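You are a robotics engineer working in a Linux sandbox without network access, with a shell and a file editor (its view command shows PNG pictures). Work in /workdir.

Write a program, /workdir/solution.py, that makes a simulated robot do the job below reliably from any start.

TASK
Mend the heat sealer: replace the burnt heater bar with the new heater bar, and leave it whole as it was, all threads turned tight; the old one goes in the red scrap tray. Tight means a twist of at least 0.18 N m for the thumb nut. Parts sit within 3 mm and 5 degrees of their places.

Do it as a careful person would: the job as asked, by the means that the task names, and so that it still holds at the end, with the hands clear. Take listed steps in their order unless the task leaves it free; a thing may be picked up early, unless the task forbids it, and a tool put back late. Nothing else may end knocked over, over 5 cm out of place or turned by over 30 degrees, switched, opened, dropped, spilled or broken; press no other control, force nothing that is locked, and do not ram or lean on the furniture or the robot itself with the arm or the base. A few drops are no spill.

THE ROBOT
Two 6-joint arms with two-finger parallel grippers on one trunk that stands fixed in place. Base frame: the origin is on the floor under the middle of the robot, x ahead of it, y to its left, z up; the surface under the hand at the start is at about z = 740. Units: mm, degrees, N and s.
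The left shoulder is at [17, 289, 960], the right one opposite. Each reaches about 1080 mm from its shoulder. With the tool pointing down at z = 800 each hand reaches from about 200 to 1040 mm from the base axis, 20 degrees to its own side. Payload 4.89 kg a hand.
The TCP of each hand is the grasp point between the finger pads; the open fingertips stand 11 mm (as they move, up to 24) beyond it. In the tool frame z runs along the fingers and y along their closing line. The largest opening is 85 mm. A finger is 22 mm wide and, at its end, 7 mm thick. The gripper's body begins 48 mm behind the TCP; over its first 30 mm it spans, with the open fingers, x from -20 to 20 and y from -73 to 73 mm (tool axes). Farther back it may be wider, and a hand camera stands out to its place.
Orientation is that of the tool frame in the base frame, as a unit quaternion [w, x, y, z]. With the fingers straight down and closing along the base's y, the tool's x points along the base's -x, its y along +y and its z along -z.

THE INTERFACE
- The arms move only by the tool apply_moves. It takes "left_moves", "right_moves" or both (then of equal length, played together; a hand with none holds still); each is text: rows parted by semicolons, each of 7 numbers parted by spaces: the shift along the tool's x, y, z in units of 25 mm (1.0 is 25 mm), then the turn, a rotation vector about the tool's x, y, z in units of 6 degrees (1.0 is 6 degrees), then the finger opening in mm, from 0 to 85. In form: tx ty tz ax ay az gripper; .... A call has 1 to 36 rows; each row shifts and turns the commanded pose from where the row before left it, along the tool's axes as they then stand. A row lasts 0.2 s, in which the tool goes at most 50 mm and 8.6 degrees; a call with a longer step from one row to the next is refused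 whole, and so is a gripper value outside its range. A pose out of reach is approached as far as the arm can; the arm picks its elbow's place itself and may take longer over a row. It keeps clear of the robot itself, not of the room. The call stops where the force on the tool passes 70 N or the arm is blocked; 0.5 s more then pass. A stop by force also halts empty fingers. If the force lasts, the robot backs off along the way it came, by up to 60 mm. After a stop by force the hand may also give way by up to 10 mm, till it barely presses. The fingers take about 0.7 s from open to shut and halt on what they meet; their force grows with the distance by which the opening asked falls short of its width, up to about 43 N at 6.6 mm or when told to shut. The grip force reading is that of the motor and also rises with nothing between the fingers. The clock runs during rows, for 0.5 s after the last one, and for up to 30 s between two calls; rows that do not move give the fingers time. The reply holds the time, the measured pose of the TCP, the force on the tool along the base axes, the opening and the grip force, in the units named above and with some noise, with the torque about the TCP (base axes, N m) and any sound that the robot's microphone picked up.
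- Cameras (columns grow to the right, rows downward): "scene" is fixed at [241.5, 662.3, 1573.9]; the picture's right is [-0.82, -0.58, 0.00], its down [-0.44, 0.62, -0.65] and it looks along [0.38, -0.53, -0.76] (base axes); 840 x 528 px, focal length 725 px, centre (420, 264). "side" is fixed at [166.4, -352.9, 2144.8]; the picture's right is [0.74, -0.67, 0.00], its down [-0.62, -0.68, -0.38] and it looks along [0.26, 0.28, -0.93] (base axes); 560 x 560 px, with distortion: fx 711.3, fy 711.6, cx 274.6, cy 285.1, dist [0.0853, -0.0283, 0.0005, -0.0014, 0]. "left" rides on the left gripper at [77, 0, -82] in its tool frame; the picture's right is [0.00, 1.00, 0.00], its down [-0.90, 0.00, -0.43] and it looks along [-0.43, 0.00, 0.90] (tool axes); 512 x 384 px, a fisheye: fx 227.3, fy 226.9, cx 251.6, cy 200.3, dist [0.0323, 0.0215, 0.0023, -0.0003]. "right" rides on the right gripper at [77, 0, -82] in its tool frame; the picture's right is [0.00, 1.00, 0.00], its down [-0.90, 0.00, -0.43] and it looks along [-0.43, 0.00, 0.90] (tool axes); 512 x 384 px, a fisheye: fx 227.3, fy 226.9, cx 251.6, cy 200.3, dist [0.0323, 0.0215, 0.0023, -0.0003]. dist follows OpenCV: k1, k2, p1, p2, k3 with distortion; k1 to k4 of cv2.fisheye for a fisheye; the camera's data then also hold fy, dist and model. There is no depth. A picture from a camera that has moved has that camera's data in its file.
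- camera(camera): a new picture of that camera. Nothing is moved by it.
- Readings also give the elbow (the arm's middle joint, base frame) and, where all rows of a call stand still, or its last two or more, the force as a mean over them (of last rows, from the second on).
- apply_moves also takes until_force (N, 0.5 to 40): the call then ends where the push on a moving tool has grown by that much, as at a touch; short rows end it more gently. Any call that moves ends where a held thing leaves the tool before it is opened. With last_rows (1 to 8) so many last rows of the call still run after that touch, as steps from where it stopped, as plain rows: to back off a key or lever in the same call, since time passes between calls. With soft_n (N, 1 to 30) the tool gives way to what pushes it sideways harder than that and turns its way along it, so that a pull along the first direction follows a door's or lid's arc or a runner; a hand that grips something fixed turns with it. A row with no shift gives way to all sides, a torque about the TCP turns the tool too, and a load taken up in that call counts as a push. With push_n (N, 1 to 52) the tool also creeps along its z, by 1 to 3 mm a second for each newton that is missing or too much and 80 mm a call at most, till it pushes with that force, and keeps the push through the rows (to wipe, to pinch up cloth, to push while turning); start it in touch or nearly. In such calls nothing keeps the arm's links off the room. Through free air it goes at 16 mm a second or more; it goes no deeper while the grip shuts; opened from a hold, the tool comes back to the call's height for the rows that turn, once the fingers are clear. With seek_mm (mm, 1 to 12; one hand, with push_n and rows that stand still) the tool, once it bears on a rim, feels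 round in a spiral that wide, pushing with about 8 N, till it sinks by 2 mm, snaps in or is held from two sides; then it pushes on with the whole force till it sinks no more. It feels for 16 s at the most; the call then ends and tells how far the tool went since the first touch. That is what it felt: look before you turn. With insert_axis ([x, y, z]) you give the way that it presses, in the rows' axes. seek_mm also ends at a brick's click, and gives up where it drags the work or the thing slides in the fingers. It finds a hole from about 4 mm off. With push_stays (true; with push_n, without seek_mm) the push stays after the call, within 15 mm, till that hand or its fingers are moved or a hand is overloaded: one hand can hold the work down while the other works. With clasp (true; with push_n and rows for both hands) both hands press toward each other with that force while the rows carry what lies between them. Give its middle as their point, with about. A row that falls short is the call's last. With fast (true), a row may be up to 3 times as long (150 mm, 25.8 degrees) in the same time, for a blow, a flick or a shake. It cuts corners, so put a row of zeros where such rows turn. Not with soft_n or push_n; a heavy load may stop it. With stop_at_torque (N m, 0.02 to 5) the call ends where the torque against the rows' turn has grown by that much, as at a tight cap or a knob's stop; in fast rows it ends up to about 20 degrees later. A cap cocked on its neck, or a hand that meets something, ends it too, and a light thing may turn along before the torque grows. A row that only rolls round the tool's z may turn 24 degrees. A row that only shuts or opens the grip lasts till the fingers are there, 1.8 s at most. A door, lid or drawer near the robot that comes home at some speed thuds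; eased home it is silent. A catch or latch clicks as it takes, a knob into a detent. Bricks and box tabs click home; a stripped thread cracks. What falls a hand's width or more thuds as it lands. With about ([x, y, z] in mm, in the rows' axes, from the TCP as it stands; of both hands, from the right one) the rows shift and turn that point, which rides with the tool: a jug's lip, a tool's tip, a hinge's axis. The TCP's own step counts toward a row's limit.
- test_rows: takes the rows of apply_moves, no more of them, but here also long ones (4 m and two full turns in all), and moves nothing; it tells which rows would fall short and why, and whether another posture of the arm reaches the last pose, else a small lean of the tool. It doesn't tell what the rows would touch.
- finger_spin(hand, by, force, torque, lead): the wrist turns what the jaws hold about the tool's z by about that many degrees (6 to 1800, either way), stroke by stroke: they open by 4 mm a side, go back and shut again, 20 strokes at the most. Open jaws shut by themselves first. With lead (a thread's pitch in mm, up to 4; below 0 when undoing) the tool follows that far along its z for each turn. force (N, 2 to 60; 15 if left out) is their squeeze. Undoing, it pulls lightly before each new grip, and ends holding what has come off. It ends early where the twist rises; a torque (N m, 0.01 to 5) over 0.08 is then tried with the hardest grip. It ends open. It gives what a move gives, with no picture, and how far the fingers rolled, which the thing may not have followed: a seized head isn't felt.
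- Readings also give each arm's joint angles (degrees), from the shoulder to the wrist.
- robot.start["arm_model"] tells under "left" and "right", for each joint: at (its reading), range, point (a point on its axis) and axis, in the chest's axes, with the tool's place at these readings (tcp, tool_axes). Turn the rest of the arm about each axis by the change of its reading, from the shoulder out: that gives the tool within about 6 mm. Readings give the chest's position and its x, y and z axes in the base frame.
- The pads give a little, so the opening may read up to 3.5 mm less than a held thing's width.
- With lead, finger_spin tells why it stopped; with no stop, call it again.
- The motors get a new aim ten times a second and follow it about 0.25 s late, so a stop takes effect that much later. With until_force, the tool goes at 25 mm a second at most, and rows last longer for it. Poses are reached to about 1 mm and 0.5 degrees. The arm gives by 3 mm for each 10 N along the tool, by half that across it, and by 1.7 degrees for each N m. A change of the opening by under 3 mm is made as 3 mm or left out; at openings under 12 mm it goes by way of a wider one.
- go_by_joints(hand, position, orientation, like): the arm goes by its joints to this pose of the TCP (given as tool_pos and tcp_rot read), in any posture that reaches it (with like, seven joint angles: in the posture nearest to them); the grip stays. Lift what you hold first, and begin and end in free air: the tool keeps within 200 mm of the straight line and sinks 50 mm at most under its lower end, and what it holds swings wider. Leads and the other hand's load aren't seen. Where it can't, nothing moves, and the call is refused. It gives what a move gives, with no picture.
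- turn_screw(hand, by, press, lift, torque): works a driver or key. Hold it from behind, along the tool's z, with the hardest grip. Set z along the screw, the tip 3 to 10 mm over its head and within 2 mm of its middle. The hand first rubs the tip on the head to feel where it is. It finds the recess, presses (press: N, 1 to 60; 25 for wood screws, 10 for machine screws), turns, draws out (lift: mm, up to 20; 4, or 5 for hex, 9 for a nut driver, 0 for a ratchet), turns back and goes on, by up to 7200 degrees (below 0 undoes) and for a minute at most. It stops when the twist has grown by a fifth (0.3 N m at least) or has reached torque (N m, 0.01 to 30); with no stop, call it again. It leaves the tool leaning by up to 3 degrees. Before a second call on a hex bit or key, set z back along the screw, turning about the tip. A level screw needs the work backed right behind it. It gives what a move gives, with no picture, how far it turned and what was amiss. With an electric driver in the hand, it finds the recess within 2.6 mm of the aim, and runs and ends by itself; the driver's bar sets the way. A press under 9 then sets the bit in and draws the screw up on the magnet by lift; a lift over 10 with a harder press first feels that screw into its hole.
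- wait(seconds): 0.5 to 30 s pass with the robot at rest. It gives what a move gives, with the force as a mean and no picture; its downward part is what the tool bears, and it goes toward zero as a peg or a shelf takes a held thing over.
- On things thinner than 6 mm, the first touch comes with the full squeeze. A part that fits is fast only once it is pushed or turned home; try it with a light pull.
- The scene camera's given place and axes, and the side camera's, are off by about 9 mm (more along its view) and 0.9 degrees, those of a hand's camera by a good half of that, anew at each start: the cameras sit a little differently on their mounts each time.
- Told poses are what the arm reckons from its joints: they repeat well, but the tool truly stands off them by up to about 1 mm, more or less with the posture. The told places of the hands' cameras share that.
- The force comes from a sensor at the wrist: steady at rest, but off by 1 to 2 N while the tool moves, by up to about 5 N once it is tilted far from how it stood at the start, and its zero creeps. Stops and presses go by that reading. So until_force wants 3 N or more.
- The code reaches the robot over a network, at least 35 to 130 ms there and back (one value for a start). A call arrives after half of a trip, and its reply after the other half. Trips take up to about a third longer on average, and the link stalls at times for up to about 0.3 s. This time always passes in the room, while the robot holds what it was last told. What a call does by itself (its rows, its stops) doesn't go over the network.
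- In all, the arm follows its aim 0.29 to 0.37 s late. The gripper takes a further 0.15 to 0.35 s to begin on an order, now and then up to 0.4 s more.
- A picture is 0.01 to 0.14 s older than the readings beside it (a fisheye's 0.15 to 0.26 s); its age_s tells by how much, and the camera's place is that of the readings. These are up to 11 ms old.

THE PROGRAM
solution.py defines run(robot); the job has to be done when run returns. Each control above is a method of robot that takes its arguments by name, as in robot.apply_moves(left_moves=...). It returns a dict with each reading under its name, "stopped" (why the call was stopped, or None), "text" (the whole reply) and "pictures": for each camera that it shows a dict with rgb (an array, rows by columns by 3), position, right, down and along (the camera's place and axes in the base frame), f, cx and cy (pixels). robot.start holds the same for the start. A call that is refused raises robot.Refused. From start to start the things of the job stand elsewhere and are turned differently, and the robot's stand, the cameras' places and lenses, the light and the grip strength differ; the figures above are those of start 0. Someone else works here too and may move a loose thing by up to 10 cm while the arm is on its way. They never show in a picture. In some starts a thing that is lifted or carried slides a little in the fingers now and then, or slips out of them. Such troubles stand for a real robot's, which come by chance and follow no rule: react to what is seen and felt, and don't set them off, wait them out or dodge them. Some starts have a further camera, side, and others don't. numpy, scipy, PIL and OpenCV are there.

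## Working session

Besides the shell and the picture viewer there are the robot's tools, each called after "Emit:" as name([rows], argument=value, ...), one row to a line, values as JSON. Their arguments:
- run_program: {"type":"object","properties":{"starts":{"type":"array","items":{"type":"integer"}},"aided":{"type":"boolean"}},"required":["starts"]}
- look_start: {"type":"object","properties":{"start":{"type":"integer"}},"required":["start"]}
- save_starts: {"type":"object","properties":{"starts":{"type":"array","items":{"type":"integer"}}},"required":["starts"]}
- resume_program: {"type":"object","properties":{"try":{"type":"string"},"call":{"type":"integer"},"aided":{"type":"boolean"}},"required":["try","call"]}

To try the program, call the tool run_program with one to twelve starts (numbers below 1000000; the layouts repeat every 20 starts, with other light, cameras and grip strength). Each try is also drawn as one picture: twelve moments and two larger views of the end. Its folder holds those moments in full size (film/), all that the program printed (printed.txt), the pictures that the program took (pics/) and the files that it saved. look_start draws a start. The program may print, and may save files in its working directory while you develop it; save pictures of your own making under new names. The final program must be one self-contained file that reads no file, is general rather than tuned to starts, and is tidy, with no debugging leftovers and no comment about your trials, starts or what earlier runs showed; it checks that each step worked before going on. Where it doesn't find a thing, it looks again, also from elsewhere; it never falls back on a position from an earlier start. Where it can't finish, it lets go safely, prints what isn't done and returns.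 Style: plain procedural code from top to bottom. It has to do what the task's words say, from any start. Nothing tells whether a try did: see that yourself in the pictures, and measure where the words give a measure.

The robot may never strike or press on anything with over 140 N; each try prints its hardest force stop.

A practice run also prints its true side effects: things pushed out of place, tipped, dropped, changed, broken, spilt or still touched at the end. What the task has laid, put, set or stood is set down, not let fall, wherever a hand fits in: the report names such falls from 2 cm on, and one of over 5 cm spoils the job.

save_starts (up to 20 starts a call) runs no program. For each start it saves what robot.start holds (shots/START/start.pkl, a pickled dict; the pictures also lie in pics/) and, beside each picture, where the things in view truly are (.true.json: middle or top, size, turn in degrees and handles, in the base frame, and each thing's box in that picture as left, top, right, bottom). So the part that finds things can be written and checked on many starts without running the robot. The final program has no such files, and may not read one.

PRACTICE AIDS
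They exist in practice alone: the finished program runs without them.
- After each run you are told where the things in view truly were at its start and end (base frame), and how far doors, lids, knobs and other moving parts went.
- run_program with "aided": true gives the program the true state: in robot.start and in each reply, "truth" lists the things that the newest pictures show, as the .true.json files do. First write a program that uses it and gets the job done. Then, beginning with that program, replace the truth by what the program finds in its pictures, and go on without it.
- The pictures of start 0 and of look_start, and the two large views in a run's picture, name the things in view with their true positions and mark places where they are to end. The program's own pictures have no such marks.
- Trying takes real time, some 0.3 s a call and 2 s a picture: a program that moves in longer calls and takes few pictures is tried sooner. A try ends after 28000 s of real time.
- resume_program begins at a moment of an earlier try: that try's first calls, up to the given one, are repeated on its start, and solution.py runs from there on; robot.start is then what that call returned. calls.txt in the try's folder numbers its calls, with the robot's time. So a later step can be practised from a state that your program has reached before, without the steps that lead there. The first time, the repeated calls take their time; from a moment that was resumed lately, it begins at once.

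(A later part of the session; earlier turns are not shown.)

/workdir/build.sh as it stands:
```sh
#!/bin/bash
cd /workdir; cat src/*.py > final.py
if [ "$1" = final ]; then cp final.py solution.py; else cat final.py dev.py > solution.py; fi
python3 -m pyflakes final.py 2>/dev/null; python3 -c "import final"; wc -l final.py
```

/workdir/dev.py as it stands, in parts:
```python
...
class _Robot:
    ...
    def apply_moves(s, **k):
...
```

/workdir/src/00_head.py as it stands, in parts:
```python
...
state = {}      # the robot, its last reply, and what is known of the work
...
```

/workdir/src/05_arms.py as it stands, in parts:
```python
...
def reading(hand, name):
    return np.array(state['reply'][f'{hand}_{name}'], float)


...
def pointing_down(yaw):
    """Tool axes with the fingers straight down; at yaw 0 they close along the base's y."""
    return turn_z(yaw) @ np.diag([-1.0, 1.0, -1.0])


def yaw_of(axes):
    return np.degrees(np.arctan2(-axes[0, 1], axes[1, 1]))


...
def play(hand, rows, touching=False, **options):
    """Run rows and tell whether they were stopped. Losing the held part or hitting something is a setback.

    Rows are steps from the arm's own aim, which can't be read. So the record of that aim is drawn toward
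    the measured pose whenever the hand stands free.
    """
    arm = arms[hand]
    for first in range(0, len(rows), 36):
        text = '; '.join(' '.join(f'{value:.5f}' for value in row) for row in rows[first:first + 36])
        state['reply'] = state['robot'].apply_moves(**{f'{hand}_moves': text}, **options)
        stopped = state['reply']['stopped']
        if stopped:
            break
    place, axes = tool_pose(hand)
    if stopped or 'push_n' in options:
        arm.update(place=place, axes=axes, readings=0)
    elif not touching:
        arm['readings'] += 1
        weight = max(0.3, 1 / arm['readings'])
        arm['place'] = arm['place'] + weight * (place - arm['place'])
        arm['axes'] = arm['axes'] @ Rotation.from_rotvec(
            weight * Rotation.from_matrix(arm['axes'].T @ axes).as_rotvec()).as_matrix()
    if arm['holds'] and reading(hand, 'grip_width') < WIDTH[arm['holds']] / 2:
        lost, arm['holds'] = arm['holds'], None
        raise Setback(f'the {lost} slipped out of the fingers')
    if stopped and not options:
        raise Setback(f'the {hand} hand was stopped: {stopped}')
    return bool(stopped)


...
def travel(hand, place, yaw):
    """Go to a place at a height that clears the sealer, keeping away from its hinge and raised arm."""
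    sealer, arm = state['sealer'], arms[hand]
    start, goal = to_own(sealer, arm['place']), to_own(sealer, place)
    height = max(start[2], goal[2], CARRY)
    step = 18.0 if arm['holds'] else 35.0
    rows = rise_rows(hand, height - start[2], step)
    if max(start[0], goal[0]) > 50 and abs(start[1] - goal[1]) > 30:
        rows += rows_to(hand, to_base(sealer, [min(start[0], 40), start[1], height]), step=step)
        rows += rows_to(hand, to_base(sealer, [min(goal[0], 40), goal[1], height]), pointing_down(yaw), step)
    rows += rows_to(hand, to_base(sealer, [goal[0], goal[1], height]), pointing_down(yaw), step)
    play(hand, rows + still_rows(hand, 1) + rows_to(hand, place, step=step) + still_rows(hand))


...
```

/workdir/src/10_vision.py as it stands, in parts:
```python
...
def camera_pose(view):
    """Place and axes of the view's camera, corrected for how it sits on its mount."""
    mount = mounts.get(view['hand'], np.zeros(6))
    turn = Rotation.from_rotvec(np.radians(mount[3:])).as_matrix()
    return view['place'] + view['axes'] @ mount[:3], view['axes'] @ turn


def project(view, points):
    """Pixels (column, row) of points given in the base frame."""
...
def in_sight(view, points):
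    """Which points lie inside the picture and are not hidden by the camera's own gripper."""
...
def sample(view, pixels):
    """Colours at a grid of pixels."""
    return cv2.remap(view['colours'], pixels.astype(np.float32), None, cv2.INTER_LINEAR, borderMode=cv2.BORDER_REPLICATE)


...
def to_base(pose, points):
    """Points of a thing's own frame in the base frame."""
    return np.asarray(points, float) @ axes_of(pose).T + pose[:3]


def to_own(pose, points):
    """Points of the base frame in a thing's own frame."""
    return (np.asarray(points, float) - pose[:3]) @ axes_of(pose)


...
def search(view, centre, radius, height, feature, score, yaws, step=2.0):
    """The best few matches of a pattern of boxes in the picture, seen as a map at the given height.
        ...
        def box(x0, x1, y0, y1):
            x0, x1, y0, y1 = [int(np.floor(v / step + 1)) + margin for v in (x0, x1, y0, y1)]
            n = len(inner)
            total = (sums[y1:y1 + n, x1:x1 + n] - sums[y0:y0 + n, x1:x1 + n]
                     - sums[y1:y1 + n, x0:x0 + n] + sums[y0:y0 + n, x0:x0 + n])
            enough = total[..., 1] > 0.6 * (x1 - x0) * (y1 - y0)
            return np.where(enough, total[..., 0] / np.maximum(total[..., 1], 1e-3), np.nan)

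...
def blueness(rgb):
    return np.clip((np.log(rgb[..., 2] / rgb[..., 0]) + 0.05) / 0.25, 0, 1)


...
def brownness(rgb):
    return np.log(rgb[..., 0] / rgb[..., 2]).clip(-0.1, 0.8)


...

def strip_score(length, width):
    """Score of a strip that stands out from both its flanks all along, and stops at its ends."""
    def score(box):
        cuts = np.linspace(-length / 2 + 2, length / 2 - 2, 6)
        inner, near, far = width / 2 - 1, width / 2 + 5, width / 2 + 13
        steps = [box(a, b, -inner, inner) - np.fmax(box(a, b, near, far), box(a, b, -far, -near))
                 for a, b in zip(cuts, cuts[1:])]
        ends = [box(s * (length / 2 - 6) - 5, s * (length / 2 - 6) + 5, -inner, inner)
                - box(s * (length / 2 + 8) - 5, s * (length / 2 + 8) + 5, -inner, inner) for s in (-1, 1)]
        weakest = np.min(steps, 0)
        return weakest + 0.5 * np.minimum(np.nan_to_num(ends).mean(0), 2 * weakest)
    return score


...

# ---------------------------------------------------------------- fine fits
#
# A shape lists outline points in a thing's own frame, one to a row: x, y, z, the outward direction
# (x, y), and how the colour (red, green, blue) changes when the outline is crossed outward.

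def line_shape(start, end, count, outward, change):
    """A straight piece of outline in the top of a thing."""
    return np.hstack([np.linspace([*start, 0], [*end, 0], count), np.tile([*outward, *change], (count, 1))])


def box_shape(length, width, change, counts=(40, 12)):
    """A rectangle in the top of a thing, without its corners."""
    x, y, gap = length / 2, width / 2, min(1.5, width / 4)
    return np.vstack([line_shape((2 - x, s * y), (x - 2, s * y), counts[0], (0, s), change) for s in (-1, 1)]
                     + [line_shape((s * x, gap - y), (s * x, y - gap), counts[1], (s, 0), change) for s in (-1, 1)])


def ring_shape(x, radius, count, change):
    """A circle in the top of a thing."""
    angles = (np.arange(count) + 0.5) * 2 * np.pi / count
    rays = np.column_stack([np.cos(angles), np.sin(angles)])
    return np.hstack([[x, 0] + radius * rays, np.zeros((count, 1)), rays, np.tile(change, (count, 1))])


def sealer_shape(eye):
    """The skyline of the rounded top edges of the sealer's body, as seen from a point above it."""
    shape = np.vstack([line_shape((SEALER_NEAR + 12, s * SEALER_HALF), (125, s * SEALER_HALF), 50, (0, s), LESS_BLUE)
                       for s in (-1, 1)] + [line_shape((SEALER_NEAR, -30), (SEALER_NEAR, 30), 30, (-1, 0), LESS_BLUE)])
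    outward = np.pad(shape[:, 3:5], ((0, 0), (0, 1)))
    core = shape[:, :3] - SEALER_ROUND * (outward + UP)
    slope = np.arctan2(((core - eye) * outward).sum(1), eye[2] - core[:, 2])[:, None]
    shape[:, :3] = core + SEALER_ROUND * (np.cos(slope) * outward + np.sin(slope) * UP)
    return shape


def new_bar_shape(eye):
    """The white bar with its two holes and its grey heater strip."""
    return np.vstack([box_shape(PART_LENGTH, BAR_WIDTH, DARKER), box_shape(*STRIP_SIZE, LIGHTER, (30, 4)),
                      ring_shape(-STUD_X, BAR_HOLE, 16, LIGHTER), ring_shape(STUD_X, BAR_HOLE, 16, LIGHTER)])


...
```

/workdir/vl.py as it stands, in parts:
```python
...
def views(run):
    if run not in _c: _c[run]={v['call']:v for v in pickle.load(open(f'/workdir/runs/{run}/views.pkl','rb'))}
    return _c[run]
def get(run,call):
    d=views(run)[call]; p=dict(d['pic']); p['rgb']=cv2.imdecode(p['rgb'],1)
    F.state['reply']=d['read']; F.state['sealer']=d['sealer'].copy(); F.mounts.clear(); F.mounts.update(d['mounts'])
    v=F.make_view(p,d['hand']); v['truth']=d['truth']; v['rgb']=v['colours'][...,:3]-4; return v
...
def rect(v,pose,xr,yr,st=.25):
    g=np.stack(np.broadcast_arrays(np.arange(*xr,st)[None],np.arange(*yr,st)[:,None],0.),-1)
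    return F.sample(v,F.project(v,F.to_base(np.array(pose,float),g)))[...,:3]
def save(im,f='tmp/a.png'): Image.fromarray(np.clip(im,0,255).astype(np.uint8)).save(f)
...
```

```bash
cd /workdir && cat > t12.py <<'E'
from vl import *
import glob
ims=[]
for s in (0,2,7,9,10,11,13,14):
    run=f'015_start{s}'; seen=set()
    for c,v in views(run).items():
        for t in v['truth'] or []:
            if 'centre' in t and t['name'][:3] in ('thu','jaw') and t['tilt']>20 and (t['name'],tuple(t['centre'])) not in seen:
                seen.add((t['name'],tuple(t['centre']))); V=get(run,c)
                if t['name'][:3]=='thu': ims.append((0,t['tilt'],cv2.putText(rect(V,[*t['centre'],0,0],(-30,30),(-30,30),.33).copy(),str(t['tilt']),(3,16),0,.6,(255,255,0),2)))
                else: ims.append((1,t['tilt'],cv2.putText(rect(V,[*t['centre'],t['yaw']+90,0],(-120,120),(-30,30),.33).copy(),str(t['tilt']),(3,16),0,.6,(255,255,0),2)))
N=[i[2] for i in sorted([i for i in ims if i[0]==0],key=lambda i:i[1])]; C=[i[2] for i in sorted([i for i in ims if i[0]==1],key=lambda i:i[1])]
print(len(N),len(C)); N+= [N[0]*0]*(16-len(N)); C+=[C[0]*0]*(8-len(C))
A=np.vstack([np.hstack(N[:8]),np.hstack(N[8:16])]); B=np.vstack([np.hstack(C[i:i+2]) for i in range(0,8,2)])
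w=min(A.shape[1],B.shape[1]); save(np.vstack([A[:,:w],B[:,:w]]))
E
python3 t12.py
```

```text
14 8
```

View /workdir/tmp/a.png

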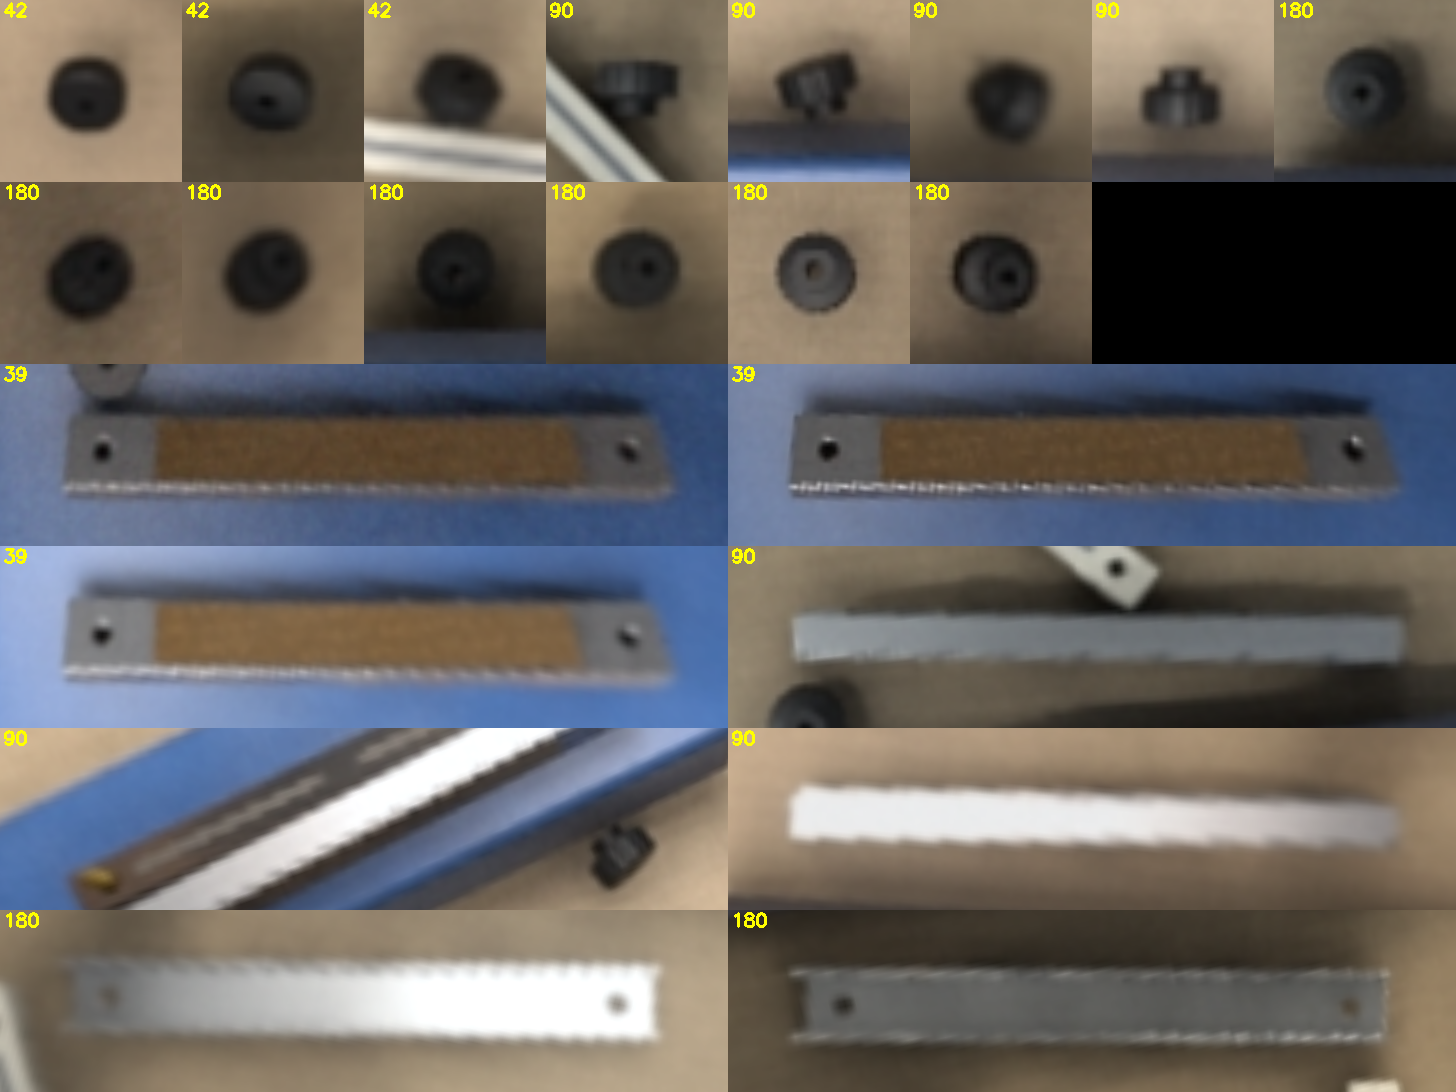

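```bash
cd /workdir && grep -h "held_pose (view, new" -B1 runs/01[34]*/log.txt | grep fit_pose | grep -o "[0-9.]*)$" | tr '\n' ' '; echo; grep -h "spot_part (view, new.*-> \[" -B1 runs/01[34]*/log.txt | grep fit_pose | grep -o "[0-9.]*)$" | tr '\n' ' '; echo; grep -h "is_seated" -B1 runs/01[34]*/log.txt | grep fit_pose | grep -o "[0-9.]*)$" | tr '\n' ' '; echo; awk '{ if (match($0,/^\[[0-9]+/)) {n=substr($0,2,RLENGTH-1)+0; if (n>=68 && n<=92) print} }' runs/014_start4/log.txt | grep -v "fit_pose\|camera" | cut -c1-170; python3 - <<'E'
from vl import *
ims=[]
v=get('015_start14',17); print(v['tool_place'])
for c in list(views('015_start14'))[:6]:
    v=get('015_start14',c)
    ims.append(rect(v,get('015_start14',17) and F.state['sealer'],(-140,200),(-50,50),.33) if c>3 else None)
save(np.vstack([i for i in ims if i is not None][:4]))
E
```

```text
0.91) 0.88) 0.91) 0.88) 0.96) 0.99) 0.96) 0.91) 0.97) 0.94) 0.92) 0.92) 
1.00) 0.92) 1.00) 1.00) 1.00) 1.00) 0.99) 1.00) 1.00) 0.85) 1.00) 1.00) 1.00) 1.00) 1.00) 1.00) 1.00) 1.00) 1.00) 1.00) 0.92) 1.00) 0.98) 1.00) 1.00) 1.00) 1.00) 
0.88) 0.88) 0.90) 0.79) 0.83) 0.85) 0.88) 0.88) 0.94) 0.81) 0.85) 0.85) 0.80) 
[68 t148] r n4  [445.3, -50.3, 841.3] e [ 0.3 -0.6 -2.5] yaw99.7 F [-0.6, -0.1, -6.5] T [0.08, -0.14, 0.0] w 25.3  
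[69 t152] r n12  [445.5, -50.1, 841.6] e [ 0.5 -0.2  0.3] yaw-100.1 F [0.2, 0.6, -0.5] T [-0.07, 0.05, 0.0] w 35.1  
[70 t153] r n2  [445.4, -50.1, 841.6] e [ 0.4 -0.2  0.3] yaw-100.0 F [0.2, 0.6, -0.6] T [-0.08, 0.03, 0.01] w 35.1  
[71 t154] r n2  [445.2, -50.0, 841.6] e [ 0.  -0.   0.2] yaw-100.0 F [-1.1, 0.7, -0.5] T [-0.05, 0.05, -0.01] w 25.6  
[72 t157] r n13  [444.9, -49.7, 842.1] e [-0.3  0.3  0.3] yaw100.1 F [-0.8, -0.1, 2.0] T [0.05, 0.0, -0.01] w 25.6  
[73 t159] r n4  [444.9, -49.7, 842.1] e [-0.3  0.3 -2.2] yaw100.0 F [-0.4, 0.2, -7.3] T [0.13, -0.28, -0.01] w 25.6  
[74 t162] r n12  [444.8, -49.9, 841.8] e [-0.2  0.   0.1] yaw-100.0 F [0.1, 0.0, 0.3] T [0.02, 0.0, 0.01] w 35.1  
[75 t163] r n2  [444.8, -49.9, 841.9] e [-0.2  0.   0.2] yaw-100.0 F [0.2, 0.2, 0.0] T [-0.03, 0.02, 0.01] w 35.1  
[76 t165] r n2  [444.9, -50.0, 842.0] e [-0.  -0.1  0.2] yaw-100.0 F [1.1, 0.0, 0.2] T [-0.02, 0.03, 0.01] w 26.0  
[77 t168] r n13  [444.5, -50.0, 842.4] e [-0.4 -0.1  0.2] yaw100.2 F [0.6, 0.7, 2.4] T [0.02, -0.03, 0.0] w 26.0  
[78 t170] r n4  [444.7, -49.9, 844.5] e [-0.2  0.  -0.2] yaw99.9 F [0.3, 0.2, -0.5] T [0.0, -0.01, 0.0] w 26.0  
[79 t173] r n12  [444.7, -49.9, 841.6] e [-0.3  0.  -0.6] yaw-99.8 F [0.2, 0.1, -0.2] T [-0.01, 0.03, 0.01] w 35.5  
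[80 t174] r n2  [444.7, -49.9, 841.6] e [-0.3  0.  -0.6] yaw-100.0 F [-0.2, 0.1, -0.1] T [-0.02, -0.02, 0.01] w 35.5  
[81 t176] r n2  [444.7, -49.9, 841.7] e [-0.2  0.  -0.3] yaw-100.0 F [0.0, 0.1, 0.0] T [-0.02, 0.0, 0.01] w 25.3  
[82 t179] r n13  [444.7, -49.9, 842.7] e [-0.2  0.   0.2] yaw99.7 F [-0.6, 0.0, 0.1] T [-0.01, -0.09, 0.01] w 25.3  
[83 t181] r n4  [444.5, -49.8, 844.7] e [-0.4  0.1 -0.3] yaw99.7 F [-0.3, -0.1, -0.5] T [0.02, -0.03, 0.01] w 25.3  
[84 t183] r n8 {'until_force': 4} [444.6, -49.9, 857.1] e [-0.3  0.   0.1] yaw99.7 F [-0.2, -0.3, -0.5] T [0.05, -0.04, -0.01] w 25.3  
[85 t187] r n18  [530.5, -49.3, 867.9] e [ 0.5  0.  -0.4] yaw-0.0 F [-0.4, 0.7, -0.5] T [-0.11, -0.06, 0.01] w 25.3  
[86 t187] >> lay_aside (right, ([ 585.86 -165.35  740.3 ], [ 481.78 -269.27  740.3 ], [ 641.84 -189.39  740.3 ]))
[87 t191] r n17  [585.2, -166.0, 797.2] e [-0.7 -0.7  0.4] yaw-0.0 F [-0.1, 0.0, 0.1] T [0.01, 0.0, 0.03] w 24.9  
[88 t193] r n6 {'until_force': 6} [585.7, -165.8, 774.4] e [0.5 0.2 0.6] yaw-0.0 F [0.3, 0.3, 0.0] T [-0.04, 0.05, 0.03] w 24.9  
[89 t196] r n8 {'until_force': 5} [585.2, -165.9, 764.5] e [0.  0.1 2.7] yaw-0.0 F [0.3, 0.0, 0.5] T [0.01, 0.03, 0.02] w 24.9 stopped in row 8 (right hand): the force on
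[89 t196]    set_down (right, [ 585.86 -165.35  740.3 ], -0.06) -> -2.30
[90 t197] r n2  [585.2, -165.9, 764.5] e [0. 0. 0.] yaw-0.0 F [0.4, -0.1, -0.1] T [0.01, 0.07, 0.03] w 34.8  
[91 t199] r n4  [585.0, -165.9, 799.7] e [-0.2  0.   0.2] yaw-0.0 F [0.1, -0.1, -0.3] T [0.01, 0.01, 0.01] w 34.8  
[91 t199]    lay_aside  -> [ 585.86 -165.35  740.3 ]
[91 t199]    remove_nut  -> [ 585.86 -165.35  740.3 ]
[91 t199] >> remove_nut (right, 1)
[92 t200] r n2  [585.3, -166.2, 799.6] e [ 0.3 -0.3 -0.1] yaw-0.0 F [-0.1, 0.1, -0.2] T [-0.01, -0.01, 0.0] w 85.1  Traceback (most recent call last):
  File "<stdin>", line 3, in <module>
  File "/workdir/vl.py", line 10, in get
    d=views(run)[call]; p=dict(d['pic']); p['rgb']=cv2.imdecode(p['rgb'],1)
      ~~~~~~~~~~^^^^^^
KeyError: 17
```

```bash
cd /workdir && cp -r src src_v1 && cat > src/00_head.py <<'E'
"""Mend the heat sealer.

Two thumb nuts hold a cover and the heater bar on two studs. The nuts come off and wait on the sealer's
deck, the cover waits on the table, the burnt bar goes into the scrap tray, and the new bar, the cover and
the nuts go back on. All places come from the cameras and from touch. A part that slips is looked for,
set upright and taken again. Units are mm, degrees, N and N m.
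"""
import cv2
import numpy as np
from scipy.ndimage import gaussian_filter1d
from scipy.optimize import least_squares
from scipy.spatial.transform import Rotation

UP = np.array([0.0, 0.0, 1.0])

# The robot.
OTHER = {'left': 'right', 'right': 'left'}
SIDE = {'left': 1, 'right': -1}
REST_PLACE = np.array([330.0, 560.0, 1060.0])
FINGERTIP = 23.8            # how far the shut fingertips stand beyond the TCP
FINGER_HALF = 11.0
HOLD = 26.5                 # how far the TCP stands over the underside of a held part
SIDEWAYS_GIVE = 0.15        # mm for each newton

# The sealer, in its own frame: the origin is on its deck midway between the studs, x points to the hinge.
USUAL_TABLE = 740.0
DECK = 56.0                 # over the table
SEALER_NEAR, SEALER_FAR, SEALER_HALF, SEALER_ROUND = -130.0, 185.0, 42.0, 6.0
STUD_X, STUD_TIP, THREAD, PITCH = 85.0, 24.0, 4.8, 0.8
LANE = 29.0                 # how far beside its stud a nut waits
CARRY = 72.0                # height of the TCP at which a held part clears the studs and nuts
SEALER_BOXES = [((-130, -42, -56), (185, 42, 0)), ((140, -30, 0), (190, 30, 70)),
                ((165, -25, 70), (260, 25, 170)), ((215, -25, 170), (330, 25, 300))]

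# The parts.
NUTS = {'near nut': -STUD_X, 'far nut': STUD_X}
WIDTH = {'near nut': 25.6, 'far nut': 25.6, 'cover': 22.2, 'burnt bar': 16.0, 'new bar': 16.0}
HEIGHT = {'near nut': 17.0, 'far nut': 17.0, 'cover': 14.0, 'burnt bar': 12.0, 'new bar': 12.0}
LENGTH = 194.0
HEATER_SIZE, TAPE_SIZE, BAR_HOLE, COVER_HOLE = (151.0, 3.9), (136.4, 19.0), 3.3, 3.6
NUT_BODY = [(12.8, 0.0, -10.7), (6.0, -10.7, -17.0)]        # radius, top and bottom of its head and its boss
NUT_RESTS = (0, 42, 90, 180)                                # the tilts at which it can lie
TRAY_FLOOR, TRAY_RIM = 4.0, 30.0

# Turning the nuts.
STROKE = 200.0
SEATED_TWIST, TIGHT_TWIST = 0.12, 0.27

# Pictures.
PATTERN_REACH = 180
EDGE_STRENGTH = 2.5
GOOD_FIT = 0.55
LESS_BLUE, LESS_BROWN, ANY_CHANGE = (1, 0, -1), (-0.4, 0, 1), (0, 0, 0)
DARKER, LIGHTER = (-0.4, -0.2, -0.4), (0.4, 0.2, 0.4)

ATTEMPTS = 6

state = {}      # the robot, its last reply, and what is known of the sealer, the tray and the table
arms = {}       # for each hand: the pose and opening last asked for, and what it holds
mounts = {}     # for each hand: how its camera sits off the stated place
places = {}     # for each part: the middle of its top where it was last known to be
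status = {}     # for each part: 'fitted', 'loose', 'fallen' or 'scrapped'


class Setback(Exception):
    """A step did not work."""


E
python3 - <<'E'
p='src/05_arms.py'; s=open(p).read()
s=s.replace('''def yaw_of(axes):''','''def leaning(yaw, angle):
    """Tool axes that lean from straight down about the closing line, so that the camera's side rises."""
    return pointing_down(yaw) @ Rotation.from_euler('y', angle, degrees=True).as_matrix()


def yaw_of(axes):''')
s=s.replace('''        state['reply'] = state['robot'].apply_moves(**{f'{hand}_moves': text}, **options)
''','''        state['reply'] = state['robot'].apply_moves(**{f'{hand}_moves': text}, **options)
''')
s=s.replace('''    if arm['holds'] and reading(hand, 'grip_width') < WIDTH[arm['holds']] / 2:
        lost, arm['holds'] = arm['holds'], None
''','''    if arm['holds'] and reading(hand, 'grip_width') < 8:
        lost, arm['holds'] = arm['holds'], None
        places[lost], status[lost] = np.r_[place[:2], ground_under(place) + HEIGHT[lost]], 'fallen'
''')
s=s.replace("step = 18.0 if arm['holds'] else 35.0","step = 24.0 if arm['holds'] else 35.0")
open(p,'w').write(s)

p='src/10_vision.py'; s=open(p).read()
a=s.index('# ---------------------------------------------------------------- fine fits'); 
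s=s[:a]+'''# ---------------------------------------------------------------- fine fits
#
# A shape lists outline points in a thing's own frame, one to a row, with three numbers each for the place,
# the direction of the outline, the outward direction, and how the colour changes on the way outward.

def outline(points, along, outward, change):
    return np.hstack([np.broadcast_to(each, points.shape) for each in (points, along, outward, change)])


def line_shape(start, end, count, outward, change):
    """A straight piece of outline in the top of a thing."""
    outward = np.array([*outward, 0.0])
    return outline(np.linspace([*start, 0], [*end, 0], count), np.cross(outward, UP), outward, change)


def box_shape(length, width, change, counts=(40, 12)):
    """A rectangle in the top of a thing, without its corners."""
    x, y, gap = length / 2, width / 2, min(1.5, width / 4)
    return np.vstack([line_shape((2 - x, s * y), (x - 2, s * y), counts[0], (0, s), change) for s in (-1, 1)]
                     + [line_shape((s * x, gap - y), (s * x, y - gap), counts[1], (s, 0), change) for s in (-1, 1)])


def ring_shape(x, radius, count, change):
    """A circle in the top of a thing."""
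    angles = (np.arange(count) + 0.5) * 2 * np.pi / count
    rays = np.column_stack([np.cos(angles), np.sin(angles), 0 * angles])
    return outline([x, 0, 0] + radius * rays, np.cross(rays, UP), rays, change)


def sealer_shape(eye):
    """The skyline of the rounded top edges of the sealer's body, as seen from a point above it."""
    shape = np.vstack([line_shape((SEALER_NEAR + 12, s * SEALER_HALF), (125, s * SEALER_HALF), 50, (0, s), LESS_BLUE)
                       for s in (-1, 1)] + [line_shape((SEALER_NEAR, -30), (SEALER_NEAR, 30), 30, (-1, 0), LESS_BLUE)])
    outward = shape[:, 6:9]
    core = shape[:, :3] - SEALER_ROUND * (outward + UP)
    slope = np.arctan2(((core - eye) * outward).sum(1), eye[2] - core[:, 2])[:, None]
    shape[:, :3] = core + SEALER_ROUND * (np.cos(slope) * outward + np.sin(slope) * UP)
    return shape


def new_bar_shape(eye):
    """The white bar with its two holes and its grey heater strip."""
    return np.vstack([box_shape(LENGTH, WIDTH['new bar'], DARKER), box_shape(*HEATER_SIZE, LIGHTER, (30, 4))]
                     + [ring_shape(x, BAR_HOLE, 16, LIGHTER) for x in NUTS.values()])


def cover_shape(eye):
    """The brown tape of the cover, and its steel ends, which may look lighter or darker than the ground.

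    From afar the thin steel rim blurs into the tape, so the tape looks narrower; its far half is left out.
    """
    blur = max(np.linalg.norm(eye) - 100, 0) / 300
    tape = box_shape(TAPE_SIZE[0], TAPE_SIZE[1] - 2 * blur, LESS_BROWN)
    ends = box_shape(LENGTH, WIDTH['cover'], ANY_CHANGE, (60, 8))
    return np.vstack([tape[(tape[:, 0] * eye[0] > 0) | (tape[:, 6] != 0)], ends[np.abs(ends[:, 0]) > TAPE_SIZE[0] / 2 + 3]]
                     + [ring_shape(x, COVER_HOLE - blur, 12, ANY_CHANGE) for x in NUTS.values()])


def burnt_bar_shape(eye):
    """The dark bar."""
    return box_shape(LENGTH, WIDTH['burnt bar'], LIGHTER)


def cylinder_shape(eye, radius, top, bottom):
    """The skyline of a dark cylinder about the z axis: rims between a seen and an unseen face, and its flanks."""
    pieces = []
    for height, way in ((top, 1), (bottom, -1)):
        rim = ring_shape(0, radius, int(4 * radius), LIGHTER)
        rim[:, 2], rim[:, 8] = height, way
        pieces.append(rim[(rim[:, 6:8] @ eye[:2] > radius) != (way * (eye[2] - height) > 0)])
    if np.hypot(*eye[:2]) > 0.4 * abs(eye[2]):
        for way in (-1, 1):
            angle = np.arctan2(eye[1], eye[0]) + way * np.arccos(radius / np.hypot(*eye[:2]))
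            ray = np.array([np.cos(angle), np.sin(angle), 0])
            pieces.append(outline(radius * ray + np.linspace(top, bottom, 7)[1:-1, None] * UP, UP, ray, LIGHTER))
    return np.vstack(pieces)


def nut_shape(eye):
    """The skyline of a thumb nut's head and boss, without what lies over the other of the two."""
    pieces = []
    for body, (radius, top, bottom) in (NUT_BODY, NUT_BODY[::-1]):
        shape = cylinder_shape(eye, *body)
        sight = shape[:, None, :3] + np.linspace(-30, 30, 61)[:, None] * eye / np.linalg.norm(eye)
        within = (np.hypot(sight[..., 0], sight[..., 1]) < radius + 0.5) & (sight[..., 2] < top + 0.5) & (sight[..., 2] > bottom - 0.5)
        pieces.append(shape[~within.any(1)])
    return np.vstack(pieces)


def find_edges(view, pose, shape, reach):
    """The strongest edge near each outline point, looking up to reach pixels along its normal.

    Returns the pixels found, the normals, and which of the points gave an edge.
    """
    points = to_base(pose, shape[:, :3])
    pixels = project(view, points)
    along, outward = [project(view, to_base(pose, shape[:, :3] + 0.5 * shape[:, i:i + 3])) - pixels for i in (3, 6)]
    along /= np.maximum(np.linalg.norm(along, axis=1, keepdims=True), 1e-9)
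    normals = along[:, ::-1] * [1, -1]
    normals *= np.sign((outward * normals).sum(1))[:, None]
    offsets = np.arange(-reach - 1, reach + 1.01, 0.25)
    lines = pixels[:, None] + offsets[None, :, None] * normals[:, None]
    profile = np.mean([sample(view, lines + s * along[:, None]) for s in (-0.8, 0, 0.8)], 0)
    change = 4 * gaussian_filter1d(profile, 3.0, axis=1, order=1, mode='nearest')
    strength = np.where(shape[:, 9:].any(1)[:, None], (change * shape[:, None, 9:]).sum(-1), np.abs(change).mean(-1))
    peak = np.argmax(strength[:, 3:-3], 1) + 3
    before, top, after = [strength[np.arange(len(peak)), peak + i] for i in (-1, 0, 1)]
    shift = 0.25 * np.clip(0.5 * (after - before) / np.maximum(2 * top - before - after, 1e-6), -1, 1)
    good = (top > EDGE_STRENGTH) & (top >= before) & (top >= after) & in_sight(view, points)
    return pixels + (offsets[peak] + shift)[:, None] * normals, normals, good


def fit_pose(views, shape_from, guess, leeway, reaches):
    """Fit a thing's pose so that its shape lies on the edges in the views.

    leeway tells how far each number may be expected to lie from the guess. Six further numbers after the
    pose's five fit the camera's seat on its mount too. Returns the pose and the share of the outline that
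    lies on an edge, for the worst of its lengthwise part, its crosswise part and each kind of colour change.
    """
    guess, leeway = np.array(guess, float), np.array(leeway, float)

    def pose_of(steps):
        numbers = guess + steps * leeway
        if len(numbers) > 5:
            mounts[views[0]['hand']] = numbers[5:]
        return numbers[:5]

    def gaps(steps):
        pose = pose_of(steps)
        return np.concatenate([((project(view, to_base(pose, shape[:, :3])) - found) * normals).sum(1)
                               for view, shape, (found, normals, _) in zip(views, shapes, edges)])

    steps = np.zeros(len(guess))
    for reach in reaches:
        pose = pose_of(steps)
        shapes = [shape_from(to_own(pose, camera_pose(view)[0])) for view in views]
        edges = [find_edges(view, pose, shape, reach) for view, shape in zip(views, shapes)]
        good = np.concatenate([edge[2] for edge in edges])
        steps = least_squares(lambda trial: np.r_[gaps(trial)[good], 0.4 * trial], steps,
                              loss='cauchy', f_scale=max(0.2 * reach, 0.7), max_nfev=20).x
    pose, hits = pose_of(steps), good & (np.abs(gaps(steps)) < 1.0)
    seen = np.concatenate([in_sight(view, to_base(pose, shape[:, :3])) for view, shape in zip(views, shapes)])
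    rows = np.vstack(shapes)
    crosswise = np.abs(rows[:, 4]) > 0.7
    kinds = [crosswise, ~crosswise] + [(rows[:, 9:] == change).all(1) for change in np.unique(rows[:, 9:], axis=0)]
    return pose, min((hits & kind).sum() / max((seen & kind).sum(), 0.3 * kind.sum(), 1) for kind in kinds)


# For each part as it lies upright: its feature, its score and the turns to try in the search, and its shape.
ALL_TURNS = range(-90, 90, 3)
LOOKS = {'near nut': (darkness, nut_score, [0], nut_shape),
         'far nut': (darkness, nut_score, [0], nut_shape),
         'cover': (brownness, cover_score, ALL_TURNS, cover_shape),
         'burnt bar': (darkness, strip_score(WIDTH['burnt bar']), ALL_TURNS, burnt_bar_shape),
         'new bar': (paleness, strip_score(WIDTH['new bar']), ALL_TURNS, new_bar_shape)}


'''
s=s.replace('''def strip_score(length, width):
    """Score of a strip that stands out from both its flanks all along, and stops at its ends."""
    def score(box):
        cuts = np.linspace(-length / 2 + 2, length / 2 - 2, 6)''','''def strip_score(width):
    """Score of a strip of a bar's length that stands out from both its flanks all along, and stops at its ends."""
    def score(box):
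        cuts = np.linspace(-LENGTH / 2 + 2, LENGTH / 2 - 2, 6)''')
s=s.replace('''        ends = [box(s * (length / 2 - 6) - 5, s * (length / 2 - 6) + 5, -inner, inner)
                - box(s * (length / 2 + 8) - 5, s * (length / 2 + 8) + 5, -inner, inner) for s in (-1, 1)]''','''        ends = [box(s * (LENGTH / 2 - 6) - 5, s * (LENGTH / 2 - 6) + 5, -inner, inner)
                - box(s * (LENGTH / 2 + 8) - 5, s * (LENGTH / 2 + 8) + 5, -inner, inner) for s in (-1, 1)]''')
open(p,'w').write(s)
E
./build.sh
cat > t13.py <<'E'
from vl import *
import glob
# generic search for fallen strips / nuts in the drop data
feats={'pale':F.paleness,'dark':F.darkness,'grey':lambda c:-F.brownness(c),'brown':F.brownness,'nonblue':lambda c:-F.blueness(c)}
for s in (0,2,7,9,10,11,13,14):
    run=f'015_start{s}'; seen=set()
    for c,v in views(run).items():
        for t in v['truth'] or []:
            if 'centre' in t and t['name'][:3] in ('jaw','bur') and (t['tilt']>20 or abs(t['centre'][1]-v['sealer'][1])>10) and v['read']['right_tool_pos'][2]>950 and (t['name'],tuple(t['centre'])) not in seen:
                seen.add((t['name'],tuple(t['centre']))); V=get(run,c); g=740 if t['centre'][2]<790 else 796
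                print(run,c,t['name'][:5],t['centre'],t['yaw']+90,t['tilt'])
                for n,f in feats.items():
                    m=F.search(V,V['tool_place'],280,g+12,f,F.strip_score(15),F.ALL_TURNS,3.0)
                    print('    ',n,' | '.join('%s%.2f (%.0f %.0f %.0f)'%('*' if np.linalg.norm(p[:2]-t['centre'][:2])<15 else '',sc,p[0],p[1],p[3]) for sc,p in m[:3]))
E
python3 t13.py
```

```text
1088 final.py
015_start0 3 jaw c [530.0, -100.0, 803.0] 0.0 0
     pale 0.34 (476 -236 45) | 0.10 (319 -207 81) | 0.09 (794 -62 -3)
     dark 0.87 (521 165 0) | 0.72 (524 75 0) | 0.54 (558 74 3)
     grey 0.21 (326 -99 -90) | 0.14 (474 -238 45) | 0.12 (524 -72 0)
     brown *0.21 (527 -96 0) | 0.04 (503 -98 -3) | 0.00 (552 -95 -3)
     nonblue *0.84 (527 -96 0) | 0.30 (552 -95 -3) | 0.18 (503 -98 -3)
015_start0 167 jaw c [532.0, -185.0, 751.0] 8.0 90
     pale 0.97 (482 -268 45) | *0.79 (535 -184 9) | 0.50 (514 -232 45)
     dark 0.71 (523 -83 0) | 0.68 (559 -83 0) | 0.62 (532 -152 0)
     grey *0.39 (535 -184 9) | 0.20 (482 -268 45) | 0.17 (503 -245 51)
     brown 0.28 (553 -80 0) | 0.26 (526 -80 0) | 0.13 (580 -80 0)
     nonblue 1.15 (523 -80 0) | 1.13 (553 -80 0) | 0.50 (577 -77 0)
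015_start2 3 jaw c [530.0, -50.0, 803.0] 0.0 0
     pale 0.21 (579 -191 -63) | 0.05 (807 -83 -3) | 0.04 (319 -188 84)
     dark 0.79 (521 208 0) | 0.78 (524 118 0) | 0.75 (335 -66 -90)
     grey 0.22 (335 -63 -90) | 0.21 (335 -27 -90) | 0.17 (335 -100 87)
     brown *0.32 (527 -50 0) | 0.10 (554 -50 0) | 0.06 (497 -50 0)
     nonblue *1.39 (527 -50 0) | 0.37 (551 -49 -3) | 0.20 (503 -48 0)
015_start2 216 jaw c [530.0, -69.0, 807.0] 206.0 90
     pale *0.92 (531 -68 -3) | 0.49 (555 -67 -3) | 0.40 (507 -67 -3)
     dark 0.90 (528 102 0) | 0.72 (528 -48 0) | 0.50 (543 -106 3)
     grey 0.37 (730 -63 27) | 0.33 (778 -37 24) | 0.23 (501 -33 0)
     brown 0.15 (522 -51 0) | 0.07 (558 -51 0) | 0.01 (573 -123 0)
     nonblue *0.16 (531 -54 0) | 0.02 (489 -60 -3) | 0.00 (742 -126 -9)
015_start7 3 jaw c [580.0, -50.0, 803.0] 0.0 0
     pale 0.28 (505 -252 -84) | 0.09 (843 -49 0) | 0.08 (360 -199 84)
     dark 0.82 (561 224 0) | 0.78 (570 128 0) | 0.62 (373 -59 -87)
     grey 0.24 (375 -61 -90) | 0.23 (378 -28 -90) | 0.21 (372 8 -90)
     brown *0.41 (576 -49 0) | 0.14 (552 -51 -3) | 0.13 (603 -48 -3)
     nonblue *1.34 (579 -49 0) | 0.42 (607 -50 3) | 0.25 (555 -48 -3)
015_start7 167 jaw c [580.0, -54.0, 812.0] 0.0 39
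     pale 0.26 (601 -83 -3) | 0.23 (560 -86 0) | 0.19 (512 -260 -84)
     dark 0.88 (578 103 0) | 0.62 (599 -107 0) | 0.59 (560 -104 0)
     grey 0.43 (783 -56 30) | 0.39 (806 -47 27) | 0.35 (833 -32 21)
     brown *0.42 (581 -53 0) | 0.11 (605 -55 3) | 0.08 (557 -52 3)
     nonblue *1.10 (581 -53 0) | 0.31 (608 -52 3) | 0.02 (539 -52 -3)
015_start9 3 jaw c [430.0, 50.0, 803.0] 0.0 0
     pale 0.32 (446 -81 15) | 0.07 (491 -65 24) | 0.06 (423 -90 15)
     dark 0.69 (419 313 0) | 0.65 (428 220 0) | 0.24 (230 43 -90)
     grey 0.20 (431 22 0) | 0.14 (443 -80 18) | 0.12 (407 70 0)
     brown *0.41 (434 46 0) | 0.15 (461 50 -3) | 0.06 (656 187 30)
     nonblue *1.42 (437 46 0) | 0.36 (465 46 3) | 0.31 (413 47 -3)
015_start9 167 jaw c [423.0, -26.0, 751.0] -4.0 90
     pale *1.04 (423 -25 -3) | 0.70 (457 -104 15) | 0.30 (448 -29 0)
     dark 0.69 (424 67 0) | 0.67 (457 67 0) | 0.55 (397 10 0)
     grey *0.44 (423 -28 -3) | 0.31 (457 -104 15) | 0.16 (398 -27 -6)
     brown 0.39 (454 70 0) | 0.36 (427 70 0) | 0.24 (416 -3 -3)
     nonblue 1.25 (454 70 0) | 1.25 (421 70 0) | 0.50 (478 73 0)
015_start9 181 burnt [430.0, 13.0, 802.0] -1.0 0
     pale 0.39 (413 -33 -3) | 0.24 (447 -97 15) | 0.12 (425 -106 15)
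     dark 0.80 (429 202 0) | 0.71 (405 -3 -3) | *0.50 (429 -1 -3)
     grey 0.22 (413 -33 -3) | 0.15 (674 50 27) | 0.15 (238 -224 84)
     brown 0.19 (417 -17 0) | 0.06 (393 -14 0) | 0.02 (480 -16 -3)
     nonblue 0.00 (402 -17 0) | 0.00 (434 -19 -3) | 0.00 (698 -7 -6)
015_start10 3 jaw c [430.0, 50.0, 803.0] 0.0 0
     pale 0.29 (477 -134 63) | 0.07 (566 286 63) | 0.06 (409 33 6)
     dark 0.73 (423 221 0) | 0.73 (420 314 0) | 0.45 (231 26 -90)
     grey 0.15 (228 47 -90) | 0.14 (228 83 -90) | 0.14 (476 -130 63)
     brown *0.29 (429 53 0) | 0.07 (456 48 3) | 0.05 (401 52 3)
     nonblue *1.24 (429 53 0) | 0.34 (456 51 3) | 0.33 (405 50 0)
015_start10 195 jaw c [423.0, -59.0, 747.0] 169.0 180
     pale 0.84 (503 -166 63) | *0.70 (420 -58 -9) | 0.33 (396 -54 -9)
     dark 0.72 (419 69 0) | 0.70 (458 69 0) | 0.59 (398 9 0)
     grey *0.34 (423 -58 -9) | 0.30 (503 -166 63) | 0.25 (677 63 27)
     brown 0.29 (453 69 3) | 0.28 (425 72 0) | 0.15 (399 72 -3)
     nonblue 1.22 (422 72 0) | 1.21 (455 72 0) | 0.44 (398 69 0)
015_start10 209 burnt [430.0, 21.0, 802.0] 1.0 0
     pale 0.28 (484 -152 63) | 0.26 (402 -58 -9) | 0.09 (452 -69 -15)
     dark 0.83 (425 204 0) | 0.45 (615 33 33) | 0.45 (664 58 21)
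     grey 0.39 (635 47 30) | 0.33 (682 70 24) | 0.18 (410 3 0)
     brown *0.27 (428 21 0) | 0.12 (453 22 3) | 0.01 (488 -85 57)
     nonblue *1.14 (428 21 0) | 0.37 (452 24 0) | 0.00 (477 23 3)
015_start11 184 jaw c [536.0, -96.0, 747.0] 192.0 180
     pale 0.97 (473 -235 -78) | *0.76 (533 -100 12) | 0.25 (481 -258 -78)
     dark 0.55 (522 14 0) | 0.53 (558 14 0) | 0.40 (532 -49 0)
     grey *0.43 (535 -96 12) | 0.36 (786 3 27) | 0.34 (473 -235 -78)
     brown 0.42 (556 17 0) | 0.40 (530 18 -3) | 0.24 (504 17 0)
     nonblue 1.25 (526 17 0) | 1.25 (556 17 0) | 0.50 (580 20 0)
015_start11 198 burnt [530.0, -27.0, 802.0] 0.0 0
     pale 0.34 (525 -101 12) | 0.33 (339 -267 84) | 0.28 (343 54 -84)
     dark 0.72 (530 150 0) | 0.45 (554 153 0) | 0.31 (530 -60 0)
     grey 0.32 (512 -48 0) | 0.28 (762 -4 24) | 0.28 (796 12 21)
     brown *0.48 (530 -30 0) | 0.14 (556 -28 -3) | 0.07 (511 -77 12)
     nonblue *1.41 (530 -30 0) | 0.35 (556 -28 -3) | 0.09 (504 -27 3)
015_start13 167 jaw c [580.0, -4.0, 812.0] 0.0 39
     pale 0.31 (555 -33 0) | 0.20 (560 -209 -81) | 0.19 (579 -36 0)
     dark 0.95 (576 153 0) | 0.62 (558 -54 0) | 0.53 (633 -54 0)
     grey 0.33 (807 2 27) | 0.32 (840 20 24) | 0.29 (582 21 0)
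     brown *0.43 (579 -3 0) | 0.12 (603 -0 0) | 0.06 (549 -3 -3)
     nonblue *1.31 (579 -3 0) | 0.27 (609 -2 3) | 0.00 (643 -2 -3)
015_start14 189 jaw c [429.0, -4.0, 812.0] 0.0 39
     pale 0.24 (510 -112 9) | 0.21 (407 -35 -3) | 0.10 (432 14 0)
     dark 0.80 (426 155 0) | 0.45 (405 -52 0) | 0.45 (432 -56 3)
     grey 0.30 (660 5 27) | 0.28 (687 20 24) | 0.23 (432 23 0)
     brown *0.36 (429 -1 0) | 0.08 (405 -1 3) | 0.08 (453 2 0)
     nonblue *1.09 (429 -1 0) | 0.32 (456 -1 3) | 0.00 (366 2 0)
```

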